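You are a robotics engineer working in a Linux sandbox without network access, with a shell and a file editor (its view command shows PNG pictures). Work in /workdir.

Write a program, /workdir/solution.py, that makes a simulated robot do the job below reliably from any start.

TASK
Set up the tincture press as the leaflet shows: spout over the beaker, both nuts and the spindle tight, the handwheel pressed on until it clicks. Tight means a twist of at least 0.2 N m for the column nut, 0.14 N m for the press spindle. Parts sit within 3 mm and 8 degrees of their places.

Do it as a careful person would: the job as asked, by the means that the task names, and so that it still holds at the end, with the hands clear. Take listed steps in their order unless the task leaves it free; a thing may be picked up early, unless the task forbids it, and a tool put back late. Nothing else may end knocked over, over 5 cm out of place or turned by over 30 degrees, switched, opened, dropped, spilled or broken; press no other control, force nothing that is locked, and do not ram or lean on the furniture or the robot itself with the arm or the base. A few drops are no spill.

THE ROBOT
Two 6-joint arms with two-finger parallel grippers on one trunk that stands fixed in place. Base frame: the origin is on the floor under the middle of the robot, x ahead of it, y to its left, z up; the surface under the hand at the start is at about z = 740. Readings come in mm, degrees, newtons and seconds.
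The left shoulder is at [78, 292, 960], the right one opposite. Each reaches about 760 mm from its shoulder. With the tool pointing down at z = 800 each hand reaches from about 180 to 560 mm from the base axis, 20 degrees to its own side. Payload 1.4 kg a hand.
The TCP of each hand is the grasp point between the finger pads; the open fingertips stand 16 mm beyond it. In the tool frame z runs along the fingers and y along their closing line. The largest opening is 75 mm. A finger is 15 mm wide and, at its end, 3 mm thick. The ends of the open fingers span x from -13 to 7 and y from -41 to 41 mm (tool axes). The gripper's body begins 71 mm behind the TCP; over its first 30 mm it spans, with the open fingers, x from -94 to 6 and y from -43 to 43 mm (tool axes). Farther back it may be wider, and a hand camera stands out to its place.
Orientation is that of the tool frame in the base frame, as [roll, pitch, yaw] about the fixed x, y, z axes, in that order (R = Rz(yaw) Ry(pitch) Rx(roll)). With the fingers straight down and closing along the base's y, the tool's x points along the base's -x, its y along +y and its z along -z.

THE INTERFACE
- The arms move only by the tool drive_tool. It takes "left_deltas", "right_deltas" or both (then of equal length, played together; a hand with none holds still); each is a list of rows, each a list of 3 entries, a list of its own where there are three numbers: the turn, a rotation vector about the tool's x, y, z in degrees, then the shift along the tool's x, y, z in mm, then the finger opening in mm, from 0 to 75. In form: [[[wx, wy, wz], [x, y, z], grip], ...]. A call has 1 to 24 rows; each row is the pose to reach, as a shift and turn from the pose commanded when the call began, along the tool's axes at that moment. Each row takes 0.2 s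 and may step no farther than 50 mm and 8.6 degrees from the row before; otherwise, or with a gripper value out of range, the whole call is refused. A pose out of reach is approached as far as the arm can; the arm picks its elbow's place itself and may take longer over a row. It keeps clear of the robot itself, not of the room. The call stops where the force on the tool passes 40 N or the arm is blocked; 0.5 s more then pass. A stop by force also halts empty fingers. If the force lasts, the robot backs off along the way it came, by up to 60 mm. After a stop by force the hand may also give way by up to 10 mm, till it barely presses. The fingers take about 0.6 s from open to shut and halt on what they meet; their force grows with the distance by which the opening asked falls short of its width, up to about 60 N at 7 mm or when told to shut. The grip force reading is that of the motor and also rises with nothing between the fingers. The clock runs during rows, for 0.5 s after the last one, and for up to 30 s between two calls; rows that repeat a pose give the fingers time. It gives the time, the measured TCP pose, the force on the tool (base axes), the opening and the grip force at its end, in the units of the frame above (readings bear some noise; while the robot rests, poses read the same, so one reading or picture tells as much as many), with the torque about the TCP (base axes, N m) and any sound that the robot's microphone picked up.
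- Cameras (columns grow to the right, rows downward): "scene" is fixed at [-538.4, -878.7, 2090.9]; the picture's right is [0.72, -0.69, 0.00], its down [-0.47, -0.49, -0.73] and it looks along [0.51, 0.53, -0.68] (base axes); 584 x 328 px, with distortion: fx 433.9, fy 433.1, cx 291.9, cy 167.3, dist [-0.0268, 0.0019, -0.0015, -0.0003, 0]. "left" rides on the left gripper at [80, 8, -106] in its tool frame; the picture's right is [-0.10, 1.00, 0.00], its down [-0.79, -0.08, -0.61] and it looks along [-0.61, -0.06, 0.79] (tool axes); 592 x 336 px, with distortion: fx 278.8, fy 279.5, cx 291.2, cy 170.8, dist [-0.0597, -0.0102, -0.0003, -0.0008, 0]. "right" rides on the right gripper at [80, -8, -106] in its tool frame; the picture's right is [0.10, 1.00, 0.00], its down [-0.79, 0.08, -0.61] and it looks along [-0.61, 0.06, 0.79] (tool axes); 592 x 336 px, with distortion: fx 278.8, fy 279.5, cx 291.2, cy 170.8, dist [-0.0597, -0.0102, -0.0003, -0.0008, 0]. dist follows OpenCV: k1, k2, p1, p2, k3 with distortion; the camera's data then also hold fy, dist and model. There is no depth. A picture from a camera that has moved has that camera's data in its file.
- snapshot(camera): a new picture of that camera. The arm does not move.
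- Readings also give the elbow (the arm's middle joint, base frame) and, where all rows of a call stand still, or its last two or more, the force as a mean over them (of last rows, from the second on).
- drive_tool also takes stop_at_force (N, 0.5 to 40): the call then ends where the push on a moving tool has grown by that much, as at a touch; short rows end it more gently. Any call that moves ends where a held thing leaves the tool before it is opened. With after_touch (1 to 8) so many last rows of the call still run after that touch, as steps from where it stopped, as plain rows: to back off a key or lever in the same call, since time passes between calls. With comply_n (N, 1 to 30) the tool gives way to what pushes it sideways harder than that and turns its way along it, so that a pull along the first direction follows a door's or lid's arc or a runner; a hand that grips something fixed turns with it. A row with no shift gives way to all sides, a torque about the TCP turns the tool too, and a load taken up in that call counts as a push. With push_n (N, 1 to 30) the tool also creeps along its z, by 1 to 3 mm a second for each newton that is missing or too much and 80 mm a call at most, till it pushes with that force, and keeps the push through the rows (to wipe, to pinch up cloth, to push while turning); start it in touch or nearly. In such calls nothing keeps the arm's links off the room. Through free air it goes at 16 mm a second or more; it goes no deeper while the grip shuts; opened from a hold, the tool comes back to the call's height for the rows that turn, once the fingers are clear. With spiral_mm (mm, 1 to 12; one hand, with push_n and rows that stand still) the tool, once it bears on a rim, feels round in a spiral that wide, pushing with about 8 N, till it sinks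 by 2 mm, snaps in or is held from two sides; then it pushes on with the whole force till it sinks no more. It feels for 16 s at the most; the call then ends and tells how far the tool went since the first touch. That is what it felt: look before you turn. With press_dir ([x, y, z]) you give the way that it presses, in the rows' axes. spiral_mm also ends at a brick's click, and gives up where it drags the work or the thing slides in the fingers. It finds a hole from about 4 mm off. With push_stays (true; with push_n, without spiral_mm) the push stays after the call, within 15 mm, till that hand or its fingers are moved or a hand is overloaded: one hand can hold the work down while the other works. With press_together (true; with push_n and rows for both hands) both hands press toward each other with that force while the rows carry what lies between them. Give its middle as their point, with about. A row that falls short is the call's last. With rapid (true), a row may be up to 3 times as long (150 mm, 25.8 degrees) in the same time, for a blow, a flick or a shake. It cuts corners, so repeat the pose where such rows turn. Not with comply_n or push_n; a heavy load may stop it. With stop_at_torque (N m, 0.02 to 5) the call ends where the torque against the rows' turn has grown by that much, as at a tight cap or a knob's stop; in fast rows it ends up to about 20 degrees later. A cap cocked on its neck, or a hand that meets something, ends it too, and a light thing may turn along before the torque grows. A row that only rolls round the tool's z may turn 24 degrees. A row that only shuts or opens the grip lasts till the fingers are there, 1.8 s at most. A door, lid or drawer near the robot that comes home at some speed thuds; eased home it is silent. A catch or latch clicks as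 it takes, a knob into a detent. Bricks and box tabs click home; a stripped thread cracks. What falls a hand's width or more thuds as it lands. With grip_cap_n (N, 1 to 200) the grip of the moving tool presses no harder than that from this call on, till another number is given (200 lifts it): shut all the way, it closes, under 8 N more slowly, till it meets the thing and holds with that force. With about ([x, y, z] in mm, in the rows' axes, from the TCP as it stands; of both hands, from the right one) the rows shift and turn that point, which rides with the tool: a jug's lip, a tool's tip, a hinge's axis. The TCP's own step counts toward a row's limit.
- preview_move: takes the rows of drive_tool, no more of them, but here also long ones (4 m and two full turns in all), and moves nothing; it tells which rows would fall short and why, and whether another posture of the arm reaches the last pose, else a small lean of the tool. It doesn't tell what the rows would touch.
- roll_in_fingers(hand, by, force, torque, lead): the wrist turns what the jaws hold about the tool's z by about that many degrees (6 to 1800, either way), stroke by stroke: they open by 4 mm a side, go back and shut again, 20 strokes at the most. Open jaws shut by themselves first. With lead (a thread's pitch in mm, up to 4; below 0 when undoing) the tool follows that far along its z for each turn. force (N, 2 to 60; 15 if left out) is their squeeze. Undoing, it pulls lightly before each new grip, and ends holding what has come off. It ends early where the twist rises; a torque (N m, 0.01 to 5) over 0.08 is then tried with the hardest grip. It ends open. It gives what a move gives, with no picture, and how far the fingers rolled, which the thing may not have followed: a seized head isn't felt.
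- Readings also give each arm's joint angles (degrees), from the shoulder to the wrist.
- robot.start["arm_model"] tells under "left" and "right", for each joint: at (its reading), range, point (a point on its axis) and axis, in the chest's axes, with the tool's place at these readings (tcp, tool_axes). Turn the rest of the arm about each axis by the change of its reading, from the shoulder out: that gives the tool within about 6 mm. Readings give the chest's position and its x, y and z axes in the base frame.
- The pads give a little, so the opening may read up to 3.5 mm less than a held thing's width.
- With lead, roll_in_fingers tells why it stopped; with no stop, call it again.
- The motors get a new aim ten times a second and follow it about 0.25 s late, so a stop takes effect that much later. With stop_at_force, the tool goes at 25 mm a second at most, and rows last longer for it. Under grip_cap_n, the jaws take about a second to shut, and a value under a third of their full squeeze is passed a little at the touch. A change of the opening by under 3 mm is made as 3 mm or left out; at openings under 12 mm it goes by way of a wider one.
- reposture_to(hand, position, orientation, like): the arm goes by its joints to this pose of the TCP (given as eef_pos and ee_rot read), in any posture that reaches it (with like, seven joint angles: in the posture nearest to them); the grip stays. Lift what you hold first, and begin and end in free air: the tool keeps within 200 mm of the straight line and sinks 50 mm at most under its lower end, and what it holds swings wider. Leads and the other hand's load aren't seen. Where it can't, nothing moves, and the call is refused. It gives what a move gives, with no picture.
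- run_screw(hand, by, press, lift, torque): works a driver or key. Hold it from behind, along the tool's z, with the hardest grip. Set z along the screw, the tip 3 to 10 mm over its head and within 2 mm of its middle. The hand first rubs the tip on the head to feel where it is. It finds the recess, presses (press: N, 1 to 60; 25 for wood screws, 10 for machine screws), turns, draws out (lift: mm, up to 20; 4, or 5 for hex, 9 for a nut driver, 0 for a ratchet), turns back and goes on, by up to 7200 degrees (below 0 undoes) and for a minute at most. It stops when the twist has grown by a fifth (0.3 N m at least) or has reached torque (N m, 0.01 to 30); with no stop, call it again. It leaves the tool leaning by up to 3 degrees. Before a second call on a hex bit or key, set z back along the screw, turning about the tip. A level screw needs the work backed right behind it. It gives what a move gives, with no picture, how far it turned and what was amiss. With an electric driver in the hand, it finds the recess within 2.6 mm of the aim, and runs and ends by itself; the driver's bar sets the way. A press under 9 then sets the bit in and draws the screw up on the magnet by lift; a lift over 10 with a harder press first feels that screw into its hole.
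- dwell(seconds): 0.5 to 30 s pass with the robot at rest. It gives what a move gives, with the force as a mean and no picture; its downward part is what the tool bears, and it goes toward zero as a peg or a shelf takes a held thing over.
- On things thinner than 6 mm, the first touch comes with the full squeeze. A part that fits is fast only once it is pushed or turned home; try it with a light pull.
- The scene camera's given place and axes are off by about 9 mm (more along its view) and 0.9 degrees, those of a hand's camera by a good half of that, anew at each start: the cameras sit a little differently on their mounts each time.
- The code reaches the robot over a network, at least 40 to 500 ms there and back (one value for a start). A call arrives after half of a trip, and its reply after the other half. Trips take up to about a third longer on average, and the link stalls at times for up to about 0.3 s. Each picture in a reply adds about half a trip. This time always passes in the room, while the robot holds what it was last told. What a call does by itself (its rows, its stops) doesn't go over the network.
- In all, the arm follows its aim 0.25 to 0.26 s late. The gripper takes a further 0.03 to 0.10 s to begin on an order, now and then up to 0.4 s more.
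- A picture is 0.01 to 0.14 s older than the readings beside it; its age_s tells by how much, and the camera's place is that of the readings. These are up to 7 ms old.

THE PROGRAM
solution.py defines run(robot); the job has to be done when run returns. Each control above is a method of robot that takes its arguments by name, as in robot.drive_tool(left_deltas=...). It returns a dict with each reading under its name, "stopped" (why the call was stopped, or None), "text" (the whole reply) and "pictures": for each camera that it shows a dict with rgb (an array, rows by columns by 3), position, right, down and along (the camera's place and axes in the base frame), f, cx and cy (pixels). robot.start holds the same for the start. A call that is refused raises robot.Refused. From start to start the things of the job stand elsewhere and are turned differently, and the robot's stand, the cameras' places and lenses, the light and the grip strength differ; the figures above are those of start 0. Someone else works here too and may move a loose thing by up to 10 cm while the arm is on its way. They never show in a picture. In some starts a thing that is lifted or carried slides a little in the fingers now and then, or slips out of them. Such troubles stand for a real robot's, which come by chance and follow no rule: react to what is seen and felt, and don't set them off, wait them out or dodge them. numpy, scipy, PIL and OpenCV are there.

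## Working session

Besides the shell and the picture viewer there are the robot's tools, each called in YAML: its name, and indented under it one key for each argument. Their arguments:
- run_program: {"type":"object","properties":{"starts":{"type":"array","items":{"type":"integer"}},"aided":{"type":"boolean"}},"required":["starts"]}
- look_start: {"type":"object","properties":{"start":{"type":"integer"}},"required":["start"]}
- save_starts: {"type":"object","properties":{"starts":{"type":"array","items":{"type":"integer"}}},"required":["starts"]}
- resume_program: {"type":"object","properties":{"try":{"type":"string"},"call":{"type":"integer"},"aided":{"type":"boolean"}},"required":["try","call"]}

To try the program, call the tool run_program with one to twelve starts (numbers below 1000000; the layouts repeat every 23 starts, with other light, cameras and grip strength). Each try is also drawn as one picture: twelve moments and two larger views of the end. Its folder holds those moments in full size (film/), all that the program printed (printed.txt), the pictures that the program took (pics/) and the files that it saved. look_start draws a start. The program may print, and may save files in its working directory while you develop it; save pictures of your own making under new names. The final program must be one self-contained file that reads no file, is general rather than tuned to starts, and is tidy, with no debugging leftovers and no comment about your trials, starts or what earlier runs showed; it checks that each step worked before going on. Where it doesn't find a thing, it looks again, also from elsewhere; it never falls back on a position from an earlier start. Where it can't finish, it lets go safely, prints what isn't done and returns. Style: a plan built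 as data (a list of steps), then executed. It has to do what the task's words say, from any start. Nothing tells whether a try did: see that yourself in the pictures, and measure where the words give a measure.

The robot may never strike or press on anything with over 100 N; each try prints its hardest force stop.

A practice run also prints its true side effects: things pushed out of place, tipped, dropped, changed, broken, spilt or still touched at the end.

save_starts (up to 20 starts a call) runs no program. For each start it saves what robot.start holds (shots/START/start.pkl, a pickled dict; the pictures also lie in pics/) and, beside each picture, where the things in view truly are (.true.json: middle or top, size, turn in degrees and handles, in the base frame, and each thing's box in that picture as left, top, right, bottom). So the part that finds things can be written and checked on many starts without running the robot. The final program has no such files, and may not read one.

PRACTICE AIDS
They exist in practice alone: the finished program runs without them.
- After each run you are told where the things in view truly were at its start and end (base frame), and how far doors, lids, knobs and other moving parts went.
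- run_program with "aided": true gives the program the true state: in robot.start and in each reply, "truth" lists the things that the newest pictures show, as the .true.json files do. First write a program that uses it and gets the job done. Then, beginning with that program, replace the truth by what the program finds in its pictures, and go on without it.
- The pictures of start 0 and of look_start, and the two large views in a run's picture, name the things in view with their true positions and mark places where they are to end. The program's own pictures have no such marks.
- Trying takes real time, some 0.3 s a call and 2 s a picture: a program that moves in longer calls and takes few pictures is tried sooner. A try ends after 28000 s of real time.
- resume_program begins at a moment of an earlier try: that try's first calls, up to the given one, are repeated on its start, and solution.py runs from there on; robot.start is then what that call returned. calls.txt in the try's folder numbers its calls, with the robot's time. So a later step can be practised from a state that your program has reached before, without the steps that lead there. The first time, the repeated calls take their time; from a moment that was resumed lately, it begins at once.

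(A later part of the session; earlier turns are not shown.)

```bash
cd /workdir; cat src/f_*.py
```

```text
# ---------------------------------------------------------------- grips

ANY_TURN = np.arange(0, 360, 7.5)
PAD = np.array([[7.0, 0, -10], [7, 0, 16], [-8, 0, 16], [-29, 0, -10]])
PITCHES = np.arange(-20.0, 61, 5)
TALL_PITCHES = np.arange(-35.0, 61, 5)  # on a tall part the hand can also lean far back
CAMERA = np.array([80.0, 8, -106])
HOVER = 22.0


def pinch(tip_height, rise, pitches=PITCHES, at=(0.0, 0.0), yaw=0.0):
    """Hand poses with the tips at a height and the pads' middle, `rise` higher, on a vertical line."""
    hands = hand_pose(np.zeros(3), 0, pitches)
    rim = apply(hands, np.vstack([np.linspace(a, b, 60) for a, b in zip(PAD, np.roll(PAD, 1, 0))]))
    lowest = rim[..., 2].min(1)
    across = np.ma.masked_where(np.abs(rim[..., 2] - lowest[:, None] - rise) > 0.5, rim[..., 0])
    places = np.c_[-(across.min(1) + across.max(1)).data / 2, 0 * lowest, tip_height - lowest]
    return pose(rot_z(yaw), [*at, 0]) @ shifted(hands, places)


def pokes(point, yaws, pitches, rolls):
    """Hand poses that rest the tips of the shut fingers on a point."""
    yaw, pitch, roll = grid(yaws, pitches, rolls).T
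    hands = hand_pose(np.zeros(3), yaw, pitch) @ pose(rot_z(roll))
    tips = apply(hands, grid([-8.0, 7], [-3, 3], [16]))
    low = tips[..., 2] < tips[..., 2].min(1, keepdims=True) + 0.5
    return shifted(hands, point - (tips * low[..., None]).sum(1) / low.sum(1, keepdims=True))


def backed_off(T, by, climb=0.5):
    """Hand poses drawn back and up, so that what was between the fingers stays in view."""
    return shifted(T, by * unit(climb * UP - T[..., :3, 2]))


@dataclass
class Handling:
    """How a kind of part is held: hand poses in its frame, and the turns that leave it looking the same."""
    grips: np.ndarray
    width: float
    force: float = 30.0
    weight: float = 0.4
    turns: tuple = tuple(ANY_TURN)
    gap: float = 20.0
    release: float = 10.0
    lean: tuple = (0.0, 70.0)  # the hand's pitch that suits the seat best, and the leeway

    def fits(self, opening):
        """Whether jaws that have shut to this opening can be holding the part."""
        return max(self.width - 5.5, 1.5) < opening < self.width + 3.5

    def coming(self, thing):
        """The opening with which the jaws come to the part; on the press they have less room."""
        return min(75, self.width + (max(self.release, 6) if isinstance(thing.parent, Thing) else self.gap))

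    @property
    def loose(self):
        return min(75, self.width + self.release)

    @property
    def spins(self):
        return pose(rot_z(np.array(self.turns, float)))


HANDLING = {
    "beaker": Handling(pinch(18, 8, TALL_PITCHES), 40, force=15),
    "pan": Handling(np.vstack([pinch(7, 7, PITCHES[::2], 37.3 * heading(a)[:2], a + way)
                               for a in range(-45, 226, 15) for way in (90, -90) if heading(a + way)[1] > -0.3]),
                    3.5, turns=(0,), release=11),
    "plate": Handling(pinch(3.5, 3.5), 53, gap=18, release=2, lean=(17, 12)),
    "basket": Handling(pinch(45, 8, TALL_PITCHES), 58, force=20, gap=17),
    "herb": Handling(pinch(28, 6, TALL_PITCHES), 48, force=6, weight=0.2),
    "piston": Handling(pinch(15, 6), 21.6),
    "block": Handling(pinch(6, 8), 44),
    "bar": Handling(pinch(3, 7), 30, force=60, weight=2.5, turns=(0, 180)),
    "nut": Handling(pinch(3, 6), 28, force=60, weight=0.5, release=12),
    "spindle": Handling(np.vstack([hand_pose(67.5 * UP, yaw, way * np.arange(30.0, 141, 7.5)) @ pose(p=[2, 0, -8])
                                   for yaw, way in ((0, 1), (180, -1))]), 26, force=60, weight=1.1, release=12),
    "wheel": Handling(pinch(5, 7), 57, force=60, gap=18),
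}


def likenesses(kind, T):
    """The poses in which a part looks as it does in T."""
    return T @ HANDLING[kind].spins if kind in HANDLING and not on_its_side(tilt_of(T)) else T[None]


def fallen_grips(kind, tumble):
    """Hand poses in the frame of a part that has fallen over, from which the wrist can turn it back."""
    T = raised(lying(kind, 0, 0, 0, tumble), -TABLE)
    points = apply(T, np.outer([1, 1.4], SHAPES[kind].solids[0].corners().mean(0)))
    pitches = np.r_[-40.0:-10:5, 45:71:5]
    return inverse(T) @ np.vstack([pinch(max(z - 7, 3), 7, pitches, (x, 0), yaw) for x, _, z in points for yaw in (0, 180)])


# ---------------------------------------------------------------- the table from above

CELL = 4.0
CELLS = grid(np.arange(130, 860, CELL), span(860, CELL)).reshape(-1, len(span(860, CELL)), 2)


def reach_of(side, points):
    return norm(points[..., :2] - shoulder(side)[:2])


def apart_from(points):
    """A map of the cells' distances from the convex hull of some points; inside it they are negative."""
    mask = np.zeros(CELLS.shape[:2], np.uint8)
    corners = (points[:, :2] - CELLS[0, 0])[:, ::-1] / CELL
    cv2.fillConvexPoly(mask, cv2.convexHull((16 * corners).astype(np.int32)), 1, shift=4)
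    return CELL * (cv2.distanceTransform(1 - mask, cv2.DIST_L2, 5) - cv2.distanceTransform(mask, cv2.DIST_L2, 5))


def on_map(values, points):
    cells = np.clip((points[..., :2] - CELLS[0, 0]) / CELL + 0.5, 0, np.array(values.shape) - 1).astype(int)
    return values[cells[..., 0], cells[..., 1]]


def foot_of(thing):
    """Points of the thing's own frame that outline it from above."""
    return thing.shape.skin[thing.shape.skin[:, 2] < (16 if thing.kind in ("base", "bar") else 100)]


def drawn(shape, T, point, by):
    """The pose of a part that trails behind one of its points when that is drawn over the table."""
    at = apply(T, point)
    lever = (at - apply(T, shape.middle)) * [1, 1, 0]
    turn = np.cross(lever, by)[..., 2] / ((0.75 * shape.radius) ** 2 + norm(lever) ** 2)
    return shifted(turned(T, np.degrees(turn), at), by)


# ---------------------------------------------------------------- free postures and paths

# Turns of the shoulder and the elbow that lift the hand.
LIFTS = ((-8, 4), (-12, 0), (-18, 10), (-22, 0), (0, -14), (-12, -14), (-32, 22), (-35, 5), (-55, 30), (-55, 10),
         (-25, -20), (-75, 40))


class Room:
    """Judges postures and paths by their distance from the things, the table and the robot itself."""

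    def __init__(self, things, arms):
        self.things, self.arms = things, {arm.side: arm for arm in arms}
        self.beyond, self.off_table = np.zeros((200, 200)), None

    def mark_free(self):
        """The table surely reaches as far as the parts; unknown furniture may stand anywhere but before them."""
        self.off_table = apart_from(np.vstack([thing.skin for thing in self.things]))
        unknown = np.ones((200, 200), np.uint8)
        for thing in self.things:
            for side in SIGN if abs(thing.position[1]) < 150 else ["left" if thing.position[1] > 0 else "right"]:
                corners = np.vstack([thing.skin[:, :2], shoulder(side)[:2], [0, 0]])
                cv2.fillConvexPoly(unknown, cv2.convexHull((corners[:, ::-1] / 10 + [100, 50]).astype(np.int32)), 0)
        self.beyond = 10 * cv2.distanceTransform(unknown, cv2.DIST_L2, 3)

    def outside(self, points):
        cells = np.clip(points[..., :2] / 10 + [50, 100], 0, 199).astype(int)
        return self.beyond[cells[..., 0], cells[..., 1]]

    def standing(self, but):
        return [thing for thing in self.things if thing.parent is None and thing is not but]

    @staticmethod
    def gaps(points, radii, shape, T):
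        """Per posture, the least distance of the balls from a shape."""
        near = norm(points - apply(T, shape.middle)) - radii < shape.radius + 40
        found = np.full(near.shape, 40.0)
        found[near] = shape.distance(apply(inverse(T), points[near])) - np.broadcast_to(radii, near.shape)[near]
        return found.min(-1)

    def clearances(self, side, q, opening, skip=(), load=None):
        """Per posture: the distances from the table, from unknown furniture, the body and each thing."""
        points, radii = arm_balls(side, q, opening)
        if load is not None:
            points = np.concatenate([points, apply(forward(side, q), load)], -2)
            radii = np.r_[radii, np.zeros(len(load))]
        points, height = points.astype(np.float32), points[..., 2] - radii - TABLE
        room = np.maximum(70 + 0.45 * height - self.outside(points) - radii, height - 280)
        body = self.gaps(points[..., 8:, :], (radii + np.where(radii > 34, 14, 8))[8:], BODY, pose())
        return np.stack([height.min(-1), room.min(-1), body]
                        + [self.gaps(points, radii, thing.shape, thing.pose)
                           for thing in self.things if thing not in skip and not isinstance(thing.parent, Arm)], -1)

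    def awkwardness(self, side, *stages):
        """How near each candidate comes to the limits of the arm. A stage holds one hand pose for each."""
        postures = [solve(side, hands) for hands in stages]
        least = np.min([self.arms[side].slack(q) for q in postures], 0)
        return np.where(least > 4, 3 * np.exp(-least.clip(0) / 6) + ((postures[0][..., 4] - 90) / 70) ** 2, np.inf)

    def costs(self, side, stages, opening, skip=()):
        """Adds to the candidates' awkwardness how near they come to the things. A grip once taken may graze them."""
        costs = self.awkwardness(side, *stages)
        graze = 4 * any(isinstance(thing.parent, Arm) for thing in skip)
        flat, open_ones = costs.reshape(-1), np.flatnonzero(np.isfinite(costs))
        for part in np.array_split(open_ones, 1 + len(open_ones) // 300) if len(open_ones) else ():
            gaps = np.min([self.clearances(side, solve(side, hands.reshape(-1, 4, 4)[part]), opening, skip)
                           for hands in stages], 0)
            flat[part] += 2 * np.exp(-np.maximum(gaps[:, 2:], 0) / 6).sum(1) + np.maximum(-gaps[:, 1], 0) / 15
            overlap = 0.5 - np.minimum(gaps[:, 0] + 2 * graze, gaps[:, 2:].min(1))
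            flat[part] += np.where(overlap > graze, np.inf, 1.5 * overlap.clip(0))
        return flat.reshape(costs.shape)

    def table_costs(self, side, thing, places, grips):
        """For each place and grip: taking the thing up or setting it down."""
        hands = places[..., None, :, :] @ grips
        return self.costs(side, (hands, raised(hands, 20), backed_off(hands, 35), backed_off(hands, 70)),
                          HANDLING[thing.kind].coming(thing), [thing])

    def seat_costs(self, side, thing, seats, grips, entry):
        """For each seat and grip: lowering the thing, in view from `entry` above it, and drawing the hand back."""
        hands, handling = seats[:, None] @ grips, HANDLING[thing.kind]
        costs = self.costs(side, (hands, raised(hands, entry + HOVER), backed_off(hands, 15), backed_off(hands, 30)),
                           handling.loose, [thing])
        eyes = apply(raised(hands, entry + 4), CAMERA * [1, SIGN[side], 1]).reshape(-1, 3)
        hidden = self.hidden(eyes, np.tile(raised(seats[0], entry + 4)[:3, 3], (len(eyes), 1)), thing)
        pitch, leeway = handling.lean
        return costs + 1.5 * hidden.reshape(costs.shape) + ((180 - tilt_of(hands) - pitch) / leeway) ** 2

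    def hidden(self, eyes, points, but=None):
        """Which of the points a thing hides from the eyes."""
        frames = [(thing.shape, inverse(thing.pose)) for thing in self.things if thing is not but]
        return np.any([shape.hides(apply(T, eyes), apply(T, points)) for shape, T in frames], 0)

    def sweeps(self, side, thing, T, grips, sink, rise, longest):
        """For each grip: the cost of the best stroke round the upright thing at T, its first yaw and its last."""
        handling = HANDLING[thing.kind]
        hands = (T @ handling.spins)[:, None] @ grips
        turning = self.costs(side, [hands, raised(hands, -sink)], handling.loose, [thing])
        coming = self.costs(side, [raised(hands, rise), backed_off(hands, 15), backed_off(hands, 32)],
                            handling.loose, [thing])
        free = turning < np.minimum(turning.min(0) + 2, 9)
        steps = np.cumprod([np.roll(free, k, 0) for k in range(1 + int(longest / 7.5))], 0).sum(0) - 1
        costs = np.where(steps > 3, (turning + coming) / 2 + 25 / np.maximum(steps, 1), np.inf)
        first, each = costs.argmin(0), np.arange(len(grips))
        return costs[first, each], ANY_TURN[first], ANY_TURN[first] - 7.5 * steps[first, each]

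    def stops(self, thing, keep_off=(), tumble=None):
        """Poses in which a part could wait on the table, per spot and yaw, and what the crowding there costs."""
        gaps = np.min([*keep_off, *(apart_from(other.skin) for other in self.standing(thing))], 0)
        spots = CELLS[::5, ::5][((gaps > 15) & (self.off_table < -15))[::5, ::5]]
        places = shifted(lying(thing.kind, 0, 0, ANY_TURN[::2], tumble), np.c_[spots, np.zeros(len(spots))][:, None])
        feet = apply(places, foot_of(thing)[::2])
        gap = on_map(gaps, feet).min(-1)
        crowding = np.where((gap > 8) & (on_map(self.off_table, feet).max(-1) < 10), np.exp(-gap.clip(0) / 20), np.inf)
        left, right = (np.abs(reach_of(side, spots) - 330).clip(70) for side in SIGN)
        costs, chosen = np.minimum(crowding, 1.5).mean(1) * 200, []
        for far in (np.maximum(left, right), left, right) * 3:
            if np.isfinite(costs.min(initial=np.inf)):
                chosen.append((costs + far).argmin())
                costs[norm(spots - spots[chosen[-1]]) < 50] = np.inf
        return places[chosen], crowding[chosen]

    def margins(self, arm, q, opening):
        load = None if arm.held is None else apply(arm.held.local, arm.held.shape.skin)
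        gaps = self.clearances(arm.side, q, opening, load=load)
        gaps[:, 1] += 40
        own, radii = arm_balls(arm.side, q, opening)
        other, other_radii = arm_balls(arm.other.side, arm.other.stance.true_joints(), arm.other.opening)
        big, other_big = radii > 5, other_radii > 5
        apart = norm(own[:, big, None] - other[other_big]) - radii[big, None] - other_radii[other_big]
        return np.minimum(gaps.min(1), apart.min((1, 2)) - 50)

    def vantage(self, arm, opening, points, elevations, distances, crosswise=False):
        """A posture from which the arm's camera sees the points; if asked, from another side than the other one's."""
        target, other = points.mean(0), arm.other
        azimuth, elevation, distance, aside, below = grid(np.arange(0, 360, 15.0), elevations, distances,
                                                          [-24, 0, 24], [12, 20]).T
        eyes = target + distance[:, None] * (rot_z(azimuth) @ rot_y(-elevation))[..., 0]
        hands = hand_pose(np.zeros(3), azimuth + 180 + aside, 52 - elevation + below)
        q = solve(arm.side, shifted(hands, eyes - apply(hands, arm.mount.local[:3, 3])))
        across = np.abs(heading(azimuth - bearing(apply(other.pose, other.mount.local[:3, 3]) - target))[:, 1])
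        costs = (distance / 250 / (0.3 + (across if crosswise else 1)) + np.abs(elevation - elevations[1]) / 80
                 + np.exp(-arm.slack(q) / 6) + norm(q - arm.joints) / 600)
        order = [k for k in np.argsort(costs) if arm.slack(q[k]) > 5][:400]
        balls, radii = arm_balls(other.side, other.stance.true_joints(), other.opening)
        best = (np.inf, None)
        for k in order:
            if costs[k] < best[0] and self.margins(arm, q[k][None], opening)[0] > 25:
                rays = unit(eyes[k] - points)[:, None]
                to_balls = balls - points[:, None]
                along = np.clip((to_balls * rays).sum(-1), 0, distance[k])
                hidden = (norm(to_balls - along[..., None] * rays) < 0.8 * radii + 3).any(1)
                hidden |= self.hidden(eyes[k], points + 16 * rays[:, 0])
                best = min(best, (costs[k] + 3 * hidden.mean(), k))
        return None if best[1] is None else q[best[1]]

    @staticmethod
    def clear_of(side, q):
        """A posture, and others with the hand lifted or drawn back from it."""
        T = forward(side, q)
        lifted = q + [[0, a, b, -a - b, 0, 0] for a, b in LIFTS]
        back = solve(side, np.array([backed_off(T, by, climb) for by in (70, 140) for climb in (0, 0.5, 1.5)]))
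        return np.vstack([q, np.clip(np.vstack([lifted, back]), LOW + 3, HIGH - 3)])

    def route(self, arm, goal, opening):
        """The shortest of some paths through the joints' space that keeps clear of everything."""
        start = arm.stance.true_joints()
        ends = forward(arm.side, np.array([start, goal]))[:, :3, 3]
        at_ends = np.minimum(self.margins(arm, np.array([start, goal]), opening), 30)
        nodes = [self.clear_of(arm.side, q) for q in (start, goal)]

        @functools.lru_cache(maxsize=None)
        def shortfall(a, b):
            qa, qb = nodes[a[0]][a[1]], nodes[b[0]][b[1]]
            q = np.linspace(qa, qb, 2 + int(np.abs(qb - qa).max() / 2.5))
            wanted = np.minimum((at_ends + 0.2 * norm(forward(arm.side, q)[:, None, :3, 3] - ends)).min(1), 33) - 4
            return ((wanted - self.margins(arm, q, opening)) / (9 + 0.35 * wanted.clip(0))).max()

        def waypoints(path):
            return [nodes[end][k] for end, k in path]

        def flaw(path):
            worst = 0.0
            for leg in (0, 2, 1):
                worst = max(worst, shortfall(path[leg], path[leg + 1]) if worst < 1 else 0)
            return worst

        paths = [((0, 0), (0, a), (1, b), (1, 0)) for a in range(len(nodes[0])) for b in range(len(nodes[1]))]
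        paths.sort(key=lambda path: norm(np.diff(waypoints(path), axis=0)).sum())
        best = next((path for path in paths if flaw(path) <= 0), None) or min(paths, key=flaw)
        if flaw(best) >= 1:
            raise Barred("no free path")
        return np.array(waypoints(best))
```

```bash
cd /workdir; cat src/g_*.py src/h_*.py
```

```text
# ---------------------------------------------------------------- finding the parts

# Brightness, red against green and yellow against blue, as logarithms and compared with the table.
TONES = {"block": (-0.8, 0.51, 0.51), "plate": (-0.7, -0.58, -0.99), "herb": (-1.0, -0.19, 0.3),
         "wheel": (-1.35, -0.04, -0.15), "piston": (0.15, -0.04, -0.11), "base": (-1.0, 0.33, 0.3),
         "rest": (-0.5, 0.22, 0.35), "pan": (-0.2, -0.06, -0.18), "bar": (0.25, -0.06, -0.18),
         "basket": (-0.85, -0.01, -0.02), "nut": (-0.45, 0.24, 0.95), "spindle": (-0.1, -0.06, -0.16),
         "beaker": (-0.05, -0.1, -0.15)}
BRIGHT_STEEL = (0.0, -0.06, -0.16)  # the basket's wall where the light falls on it
LANDMARKS = ("block", "plate", "herb", "wheel", "piston", "rest")
# The yaws that a part's footprint tells apart, and the further turns that only its edges do.
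YAWS = {"base": ((0, 30, 60, 90, 120, 150), span(180, 6)), "bar": (span(87, 6), (0, -3, 3)),
        "rest": (span(45, 15), (0, -7, 7)), "spindle": (span(85, 10), (0, -5, 5, 180, 175, 185)),
        "pan": ((0,), span(180, 10))}
IN_REACH = np.min([reach_of(side, CELLS) for side in SIGN], 0) < 790


def from_above(view, height, others=()):
    """The picture's tones over the table's cells, as if all in it were at one height, and which cells it shows."""
    points = apply(inverse(view.camera()), np.dstack([CELLS, np.full(CELLS.shape[:2], TABLE + height)]))
    uv = view.project(points)
    tones = np.log(view.sample(uv) + 8) @ np.array([[1 / 3, 1, 0.5], [1 / 3, -1, 0.5], [1 / 3, 0, -1]], np.float32)
    pieces = [apply(thing.pose, np.vstack(solid.skin())) for thing in others for solid in thing.shape.solids]
    tall = cv2.erode(view.depths([piece for piece in pieces if piece[:, 2].max() > TABLE + 45]), np.ones((9, 9), np.uint8))
    ahead = (points[..., 2] > 40) & (norm(points) < 800)
    return tones, ahead & view.shows(uv, points[..., 2]) & (points[..., 2] < tall[view.index(uv)] + 30)


def table_tone(views):
    """The commonest tone where the table is bound to be."""
    middle = (np.abs(CELLS[..., 0] - 430) < 190) & (np.abs(CELLS[..., 1]) < 450)
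    return np.median(np.vstack([tones[shown & middle] for tones, shown in (from_above(v, 0) for v in views)]), 0)


@functools.lru_cache(maxsize=None)
def footprint(kind, yaw, tumble):
    """Masks of the cells that a part covers, and of those just around it."""
    shape = SHAPES[kind]
    steps = span(1.1 * shape.radius + 20, CELL)
    body = np.zeros((len(steps), len(steps)), np.uint8)
    for solid in shape.solids[:3 if kind == "spindle" else 1]:
        points = 0.85 * apply(lying(kind, 0, 0, yaw, tumble), np.vstack(solid.skin()))[:, 1::-1]
        cv2.fillConvexPoly(body, cv2.convexHull((16 * (points - steps[0]) / CELL).astype(np.int32)), 1, shift=4)
    apart = CELL * cv2.distanceTransform(1 - body, cv2.DIST_L2, 3) - 0.15 * shape.high[1]
    return [(mask / mask.sum()).astype(np.float32) for mask in (body, (apart > 5) & (apart < 18))]


def colour_fit(views, kind, yaws, tumble, others):
    """For each yaw and cell: how much it looks like a part of that colour with bare table around it."""
    tone, height = np.array(TONES[kind]), 0.6 * SHAPES[kind].solids[0].corners()[:, 2].max()
    if on_its_side(tumble):
        height = Thing(kind, lying(kind, 0, 0, 0, tumble)).middle[2] - TABLE
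        tone = np.array(BRIGHT_STEEL) if kind == "basket" else tone
    layers = np.zeros((3, *CELLS.shape[:2]), np.float32)
    for view in views:
        tones, shown = from_above(view, height, others)
        shown = shown * (300 / np.maximum(norm(CELLS - view.camera()[:2, 3]), 300)) ** 2
        alike, bare, shaded = (np.exp(-0.5 * np.square((tones - view.arm.table_tone - mean) / spread).sum(-1))
                               for mean, spread in ((tone, [0.45, 0.035, 0.045] + np.abs(tone) * [0, 0.2, 0.22]),
                                                    (0, (0.35, 0.04, 0.05)), (0, (0.7, 0.045, 0.06))))
        layers += shown * np.array([np.ones(bare.shape), np.maximum(alike - bare, 0), shaded])

    def share(layer, mask):
        return cv2.filter2D(layer / np.maximum(layers[0], 0.3), -1, mask) / np.maximum(
            cv2.filter2D(np.minimum(layers[0] / 0.3, 1), -1, mask), 0.7)

    return np.array([share(layers[1], body) * share(layers[2], around) ** 2
                     for body, around in (footprint(kind, yaw, tumble) for yaw in yaws)])


def edge_fit(views, thing, others):
    """How well a thing's outline meets edges at best when it is shifted over the table, and its pose there."""
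    reach = 8 + 0.15 * thing.shape.radius + 0.3 * min(thing.shape.height, 70)
    shifts = grid(*[span(reach, max(reach / 9, 2))] * 2).astype(np.float32)
    total, count, T = 0.0, 0.0, thing.pose
    for view in views:
        points, directions, looks = view.outline(thing, others)
        if len(points) >= 14:
            every = 1 + len(points) // 90
            uv, normals, moves = view.linearise(inverse(view.camera()), apply(T, points[::every]),
                                                directions[::every] @ T[:3, :3].T)
            weight = len(points) * norm(moves).mean() ** 2
            tried = uv + np.tensordot(shifts, moves[:, :2], (1, 1))
            total += weight * view.edge_score(tried, normals, looks[::every], 2.0).mean(1)
            count += weight
    return (total.max() / count, shifted(T, np.r_[shifts[total.argmax()], 0])) if count else (0.0, T)


def sightings(views, kind, tumble, allowed, others=(), most=4):
    """Scores and poses of what may be a part of that kind among the allowed cells, the best first."""
    yaws, turns = YAWS.get(kind, ((0, 45, 90, 135), span(174, 12)) if on_its_side(tumble) else ((0,), (0,)))
    maps = colour_fit(views, kind, yaws, tumble, others)
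    colour, found = maps.max(0) * allowed, []
    floor = max(0.03, 0.3 * colour.max())
    while len(found) < most and colour.max() > floor:
        cell = best_of(-colour)
        yaw = yaws[maps[(slice(None), *cell)].argmax()]
        edges, T = max((edge_fit(views, Thing(kind, lying(kind, *CELLS[cell], yaw + turn, tumble)), others)
                        for turn in turns), key=lambda fit: fit[0])
        found.append((colour[cell] * (edges / 0.3) ** 2, T))
        colour[norm(CELLS - CELLS[cell]) < 15 + SHAPES[kind].radius] = 0
    return sorted(found, key=lambda entry: -entry[0])


def line_up(belief, views, kinds, together):
    """Learns the arms' errors roughly, from boldly coloured parts that several pictures show."""
    seen = [(score, view, Thing(kind, T)) for kind in kinds for view in views
            for score, T in sightings([view], kind, 0, IN_REACH, most=2) if score > 0.25]
    seen.sort(key=lambda entry: -entry[0])
    pixels = np.array([view.pixels(thing.middle) for _, view, thing in seen])
    marks = [next(k for k, (_, _, first) in enumerate(seen)
                  if first.kind == thing.kind and norm(first.middle - thing.middle) < together) for _, _, thing in seen]
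    firsts, marks = np.unique(marks, return_inverse=True)
    places = np.array([seen[k][2].middle for k in firsts])
    arms = list(dict.fromkeys(view.arm for view in views))
    roots = [np.linalg.cholesky(offset_prior(arm.side)) for arm in arms]

    def misses(x):
        for arm, root, error in zip(arms, roots, x[:12].reshape(2, 6)):
            arm.offset = root @ error
        points = (places + np.c_[x[12:].reshape(-1, 2), np.zeros(len(places))])[marks]
        shown = {view: view.pixels(points) for view in views}
        return np.array([shown[view][k] for k, (_, view, _) in enumerate(seen)]) - pixels

    x = np.zeros(12 + 2 * len(places))
    for doubt in (40, 15, 5, 3):
        weights = 0.5 / np.hypot(1, norm(misses(x)) / doubt) ** 2
        x = least_squares(lambda x: np.r_[(misses(x) * weights[:, None]).ravel(), x[:12], x[12:] / 200], x).x
    misses(x)
    for arm in arms:
        belief.reset(arm, 0.2 * offset_prior(arm.side))


@dataclass
class Fit:
    """A part as it may lie: its colour's score, how many points of its outline show, and the belief that follows."""
    thing: Thing
    score: float
    shown: int
    state: tuple


def try_on(belief, views, thing, T, facing):
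    """Matches a part to the nearest pictures, beginning at the pose T. Tells how much of its outline they show."""
    alike = likenesses(thing.kind, T)
    belief.lay(thing, alike[(alike[:, :3, 0] @ facing).argmax()], 6)
    weights = np.array([len(view.outline(thing, belief.things)[0]) / norm(view.camera()[:3, 3] - thing.middle) ** 3
                        for view in views])
    order = np.argsort(-weights)[:4]
    supports = [belief.match(views[k], thing, 0.4) for k in order]
    if thing.kind == "pan":
        belief.find_spout([views[k] for k in order], thing, 180, bearing(facing) - yaw_of(thing.pose))
        supports = [belief.match(views[k], thing, 0.4) for k in order]
    thing.support = supports @ weights[order] / (weights[order].sum() + 1e-12)
    return 1 + sum(len(views[k].outline(thing, belief.things)[0]) for k in order)


def pick_out(belief, views, thing, allowed):
    """Looks for a part among the allowed cells. Puts it where one place stands out; else lists the likely ones."""
    others, was = [other for other in belief.things if other is not thing], replace(thing)
    for other in others:
        if other.parent is None:
            allowed = allowed & (apart_from(other.skin) > 6)
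    before, fits, found, size = belief.saved(thing), [], [], max(thing.shape.radius, 25)
    tries = [(score, T) for tumble in (TUMBLES[thing.kind] if thing.fell else [thing.tumble])
             for score, T in sightings(views, thing.kind, tumble, allowed, others)[:3] if score > 0.03]
    for score, T in tries + [(0.0, was.pose)] * (thing in belief.things):
        shown = try_on(belief, views, thing, T, was.pose[:3, 0])
        if thing.tumble == was.tumble and norm(thing.middle - was.middle) < 15:
            score = 2.5 * max(score, 0.055 * (thing.support > 0.55))
        if on_map(allowed, thing.middle) or score > 0.13:
            fits.append(Fit(replace(thing), score, shown, belief.saved(thing)))
        belief.restore(before)
    for fit in fits:
        same_spot = [other for other in fits if norm(other.thing.middle - fit.thing.middle) < size]
        merit = max(other.score for other in same_spot) * fit.thing.support * (1 if fit.thing.tumble == was.tumble else 0.75)
        whole = max(other.shown for other in same_spot if other.thing.tumble == fit.thing.tumble)
        as_it_was = row_length(was.pose, fit.thing.pose, 15, 15) < 1 and not thing.fell
        found.append((merit * fit.thing.support * fit.shown / whole * (1.5 if as_it_was else 1), fit.thing.middle, fit.state, merit))
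    found.sort(key=lambda entry: -entry[0])
    rivals = [entry for entry in found if norm(entry[1] - found[0][1]) > max(40, size)]
    least, lead = (0.085, 2.5) if len(views) < 13 else (0.04, 1.6)
    if found and found[0][3] > least and (thing.kind == "nut" or not rivals or found[0][0] > lead * rivals[0][0]):
        belief.restore(found[0][2])
        return True, []
    return False, [entry[1] for entry in found[:1] + rivals]


# ---------------------------------------------------------------- looking and getting about

# Pairs of hand poses (x, y, yaw, pitch) from which the two cameras see all of the table between them.
LOOKOUTS = (((337, 460, -30, 0), (337, -140, -30, 0)), ((380, 300, -35, 3), (380, -380, -60, 8)),
            ((330, 380, -5, 12), (340, -330, -28, 12)), ((260, 330, 10, 0), (280, -340, 0, 0)),
            ((337, 140, 25, 0), (337, -460, 30, 0)))
SEARCH_POINTS = grid([290.0, 470, 650], span(500, 200), [TABLE + 10])


class Scout:
    """Keeps track of where things are, and takes the arms past them."""

    def __init__(self, robot):
        self.belief, self.link = Belief(), Link(robot)
        self.arms = [Arm(self.link, side, self.belief) for side in SIGN]
        self.things, self.room = self.belief.things, Room(self.belief.things, self.arms)
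        self.arms[0].other, self.arms[1].other = self.arms[::-1]
        self.parts = [Thing(kind, pose()) for kind in TONES for _ in range(2 if kind == "nut" else 1)]
        self.base, self.views = self.part("base"), []

    def part(self, kind):
        return next(thing for thing in self.parts if thing.kind == kind)

    def see(self, arms, *wanted, guesses=None):
        """Takes pictures and updates the wanted things, then whatever else shows well. Guesses are for the last."""
        self.views = [arm.look() for arm in arms]
        for thing in self.things:
            thing.support = 0.0
        for view in self.views:
            for thing in dict.fromkeys(wanted):
                tried = guesses if thing is wanted[-1] and thing.support < 0.4 else None
                view.supports[thing] = self.belief.match(view, thing, 0.4, tried)
                thing.support = max(thing.support, view.supports[thing])
            for thing in self.things:
                if thing not in wanted and norm(thing.middle - view.camera()[:3, 3]) < 420:
                    thing.support = max(thing.support, self.belief.match(view, thing, 0.65, tries=1))
        if wanted and wanted[-1].kind == "pan" and wanted[-1].support >= 0.4:
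            self.belief.find_spout(self.views, wanted[-1], 25)
        return all(thing.support >= 0.4 for thing in wanted)

    def elbow_room(self, arm):
        return self.room.margins(arm, arm.stance.true_joints()[None], arm.opening)[0]

    def travel(self, arm, goal, opening=None):
        """Takes the arm to a pose or a posture along a free path."""
        q = solve(arm.side, goal) if goal.ndim == 2 else goal
        if arm.slack(q) < -5:
            raise Setback("a pose is out of reach")
        if opening is not None and opening < arm.opening - 10 and self.elbow_room(arm) > 25:
            arm.jaws(opening, 3)
        for patient in (True, True, False):
            path = self.room.route(arm, q, max(opening or 0, arm.opening))
            arm.droop = 0.6 * arm.droop
            rows = arm.led(arm.pace(path - arm.offset - arm.stance.play, *((25, 6) if arm.held else ())))
            grips = np.where(np.arange(len(rows) + 1) < len(rows) // 2, arm.grip, arm.grip if opening is None else opening)
            with contextlib.suppress(Strayed if patient else ()):
                return arm.run(rows + rows[-1:], grips, free=True)

    def park(self, arm, facing=None):
        """Takes the arm up and aside, out of the other one's way; if asked, with its camera towards a point."""
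        angles = SIGN[arm.side] * np.array([20.0, 45, 70, 0])
        places = shoulder(arm.side) + 200 * heading(angles) + 70 * UP
        yaws = angles if facing is None else np.clip(bearing(facing - places), angles - 80, angles + 80)
        q = solve(arm.side, hand_pose(places, yaws, 10))
        q = q[np.minimum(self.room.margins(arm, q, 75), 30).argmax()]
        if norm(q - arm.joints) > 15:
            self.travel(arm, q)

    def make_way(self, arm, facing=None):
        """Parks the other arm; where this one bars its way, this one first."""
        try:
            self.park(arm.other, facing)
        except Barred:
            self.park(arm)
            self.park(arm.other, facing)

    def reaches(self, arm, q, opening):
        """Takes the arm to a posture that it can do without. Tells whether it got there."""
        try:
            if q is not None and norm(q - arm.joints) > 5:
                self.travel(arm, q, opening)
        except Barred:
            return False
        return q is not None

    def withdraw(self, arm, distance):
        """Draws the hand back from what it is near, as far as the arm's reach allows."""
        shares = np.array([0.2, 0.4, 0.7, 1])
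        hands = np.array([backed_off(arm.pose, distance * shares[:, None], climb) for climb in (0.5, 0, 1.5, 50)])
        q = solve(arm.side, hands)
        gaps = np.where(arm.slack(q) > -2, self.room.clearances(arm.side, q, arm.opening)[..., 2:].min(-1), -np.inf)
        merit = np.minimum.accumulate(np.minimum(gaps, 2), 1) + 12 * shares - 0.3 * np.arange(len(hands))[:, None]
        if np.isfinite(merit.max()):
            return arm.glide(hands[best_of(-merit)], speed=10)
        rows = arm.led(arm.pace(np.array([arm.joints, arm.joints - [0, distance / 7, 0, 0, 0, 0]]), 10))
        arm.run(rows + rows[-1:])

    def survey(self):
        """Looks over the table, learns the cameras' places and the arms' errors, and finds the parts."""
        for arm in self.arms:
            x, y, z = arm.pose[:3, 3]
            arm.regain(solve(arm.side, hand_pose([x, y, max(z, 995)], 0, 8 if z < 1010 else 15)))
        views = []
        for pair in LOOKOUTS:
            goals = [solve(arm.side, hand_pose([x, y, 1000], yaw, pitch)) for arm, (x, y, yaw, pitch) in zip(self.arms, pair)]
            drive({arm: (arm.pace(np.array([arm.aim, q])) + [q], 75) for arm, q in zip(self.arms, goals)})
            views += [arm.look() for arm in self.arms]
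        for k, arm in enumerate(self.arms):
            arm.mount.local = find_mount(views[k::2], arm.nominal)
            for view, beside in zip(views[k::2], views[1 - k::2]):
                view.cover_robot(beside.stance)
            arm.table_tone = table_tone(views[k::2])
        line_up(self.belief, views, LANDMARKS, 110)
        line_up(self.belief, views, LANDMARKS + ("nut",), 35)
        with self.belief.recalling(views):
            unclear = [thing for thing in self.parts if not pick_out(self.belief, views, thing, IN_REACH)[0]]
        for arm in self.arms:
            self.belief.loosen(arm, np.full(6, 0.3))
        for thing in unclear:
            if self.base in self.things:
                self.room.mark_free()
            self.search(thing, views, IN_REACH)
        if self.base not in self.things:
            raise Setback("the base is nowhere to be seen")
        self.room.mark_free()

    def search(self, thing, views, allowed):
        """Looks for a part in some pictures, then more closely at likely places, then all over the table."""
        views, examined, last_seen = list(views), [], thing.middle if thing in self.things else np.zeros(3)
        everywhere = list(SEARCH_POINTS[np.argsort(norm(SEARCH_POINTS - last_seen))])
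        while True:
            with self.belief.recalling(views):
                found, likely = pick_out(self.belief, views, thing, allowed if len(examined) < 2 else IN_REACH)
            if found:
                return True
            points = [point for point in likely[:2] + [last_seen] * (thing in self.things) + everywhere
                      if all(norm(point - other) > 70 for other in examined)]
            if not points or len(examined) > 16:
                return False
            examined.append(points[0])
            views += self.examine(points[0], 230 + 1.2 * thing.shape.radius)

    def examine(self, point, distance, *wanted, guesses=None):
        """A picture of a point from above, if an arm can get one."""
        for arm in sorted(self.arms, key=lambda arm: reach_of(arm.side, point)):
            if arm.held is None and reach_of(arm.side, point) < 800:
                self.make_way(arm)
                q = self.room.vantage(arm, 75, point + grid([-25, 25], [-25, 25], [0]), [35, 52, 66],
                                      distance * np.array([1, 1.2, 1.5]))
                if self.reaches(arm, q, 75):
                    self.see([arm], *wanted, guesses=guesses)
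                    return self.views
        return []

    def confirm(self, arm, thing):
        """Looks whether a part, and those beside it, still lie where they did. Tells whether all of them do."""
        before, stance = thing.pose, arm.stance
        if thing.parent is not None:
            self.belief.loosen(thing, LOOSE)
            upright = pose(rot_z(yaw_of(thing.local)), thing.local[:3, 3])
            self.see([arm], self.base, thing, guesses=[thing.local, *tipped(upright, 0)])
            return thing.support >= 0.4
        self.belief.unsettle(thing, 4)
        self.see([arm])
        view, unmoved = self.views[0], True
        for other in self.room.standing(thing):
            whole = len(other.shape.outline(apply(inverse(other.pose), view.camera()[:3, 3]))[0])
            if (other.support < 0.35 and norm(other.middle - thing.middle) < 200
                    and len(view.outline(other, self.things)[0]) > 0.45 * whole):
                was = other.middle
                pick_out(self.belief, [view], other, norm(CELLS - was[:2]) < 130)
                unmoved &= norm(other.middle - was) < 15
        if not self.search(thing, [view], norm(CELLS - thing.middle[:2]) < 130):
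            raise Setback(f"the {thing.kind} is nowhere to be seen")
        unmoved &= row_length(before, thing.pose, 15, 15) < 1
        if unmoved and arm.stance is not stance:
            self.make_way(arm)
            self.travel(arm, thing.pose @ inverse(before) @ stance.tool(), stance.opening)
        return unmoved
```

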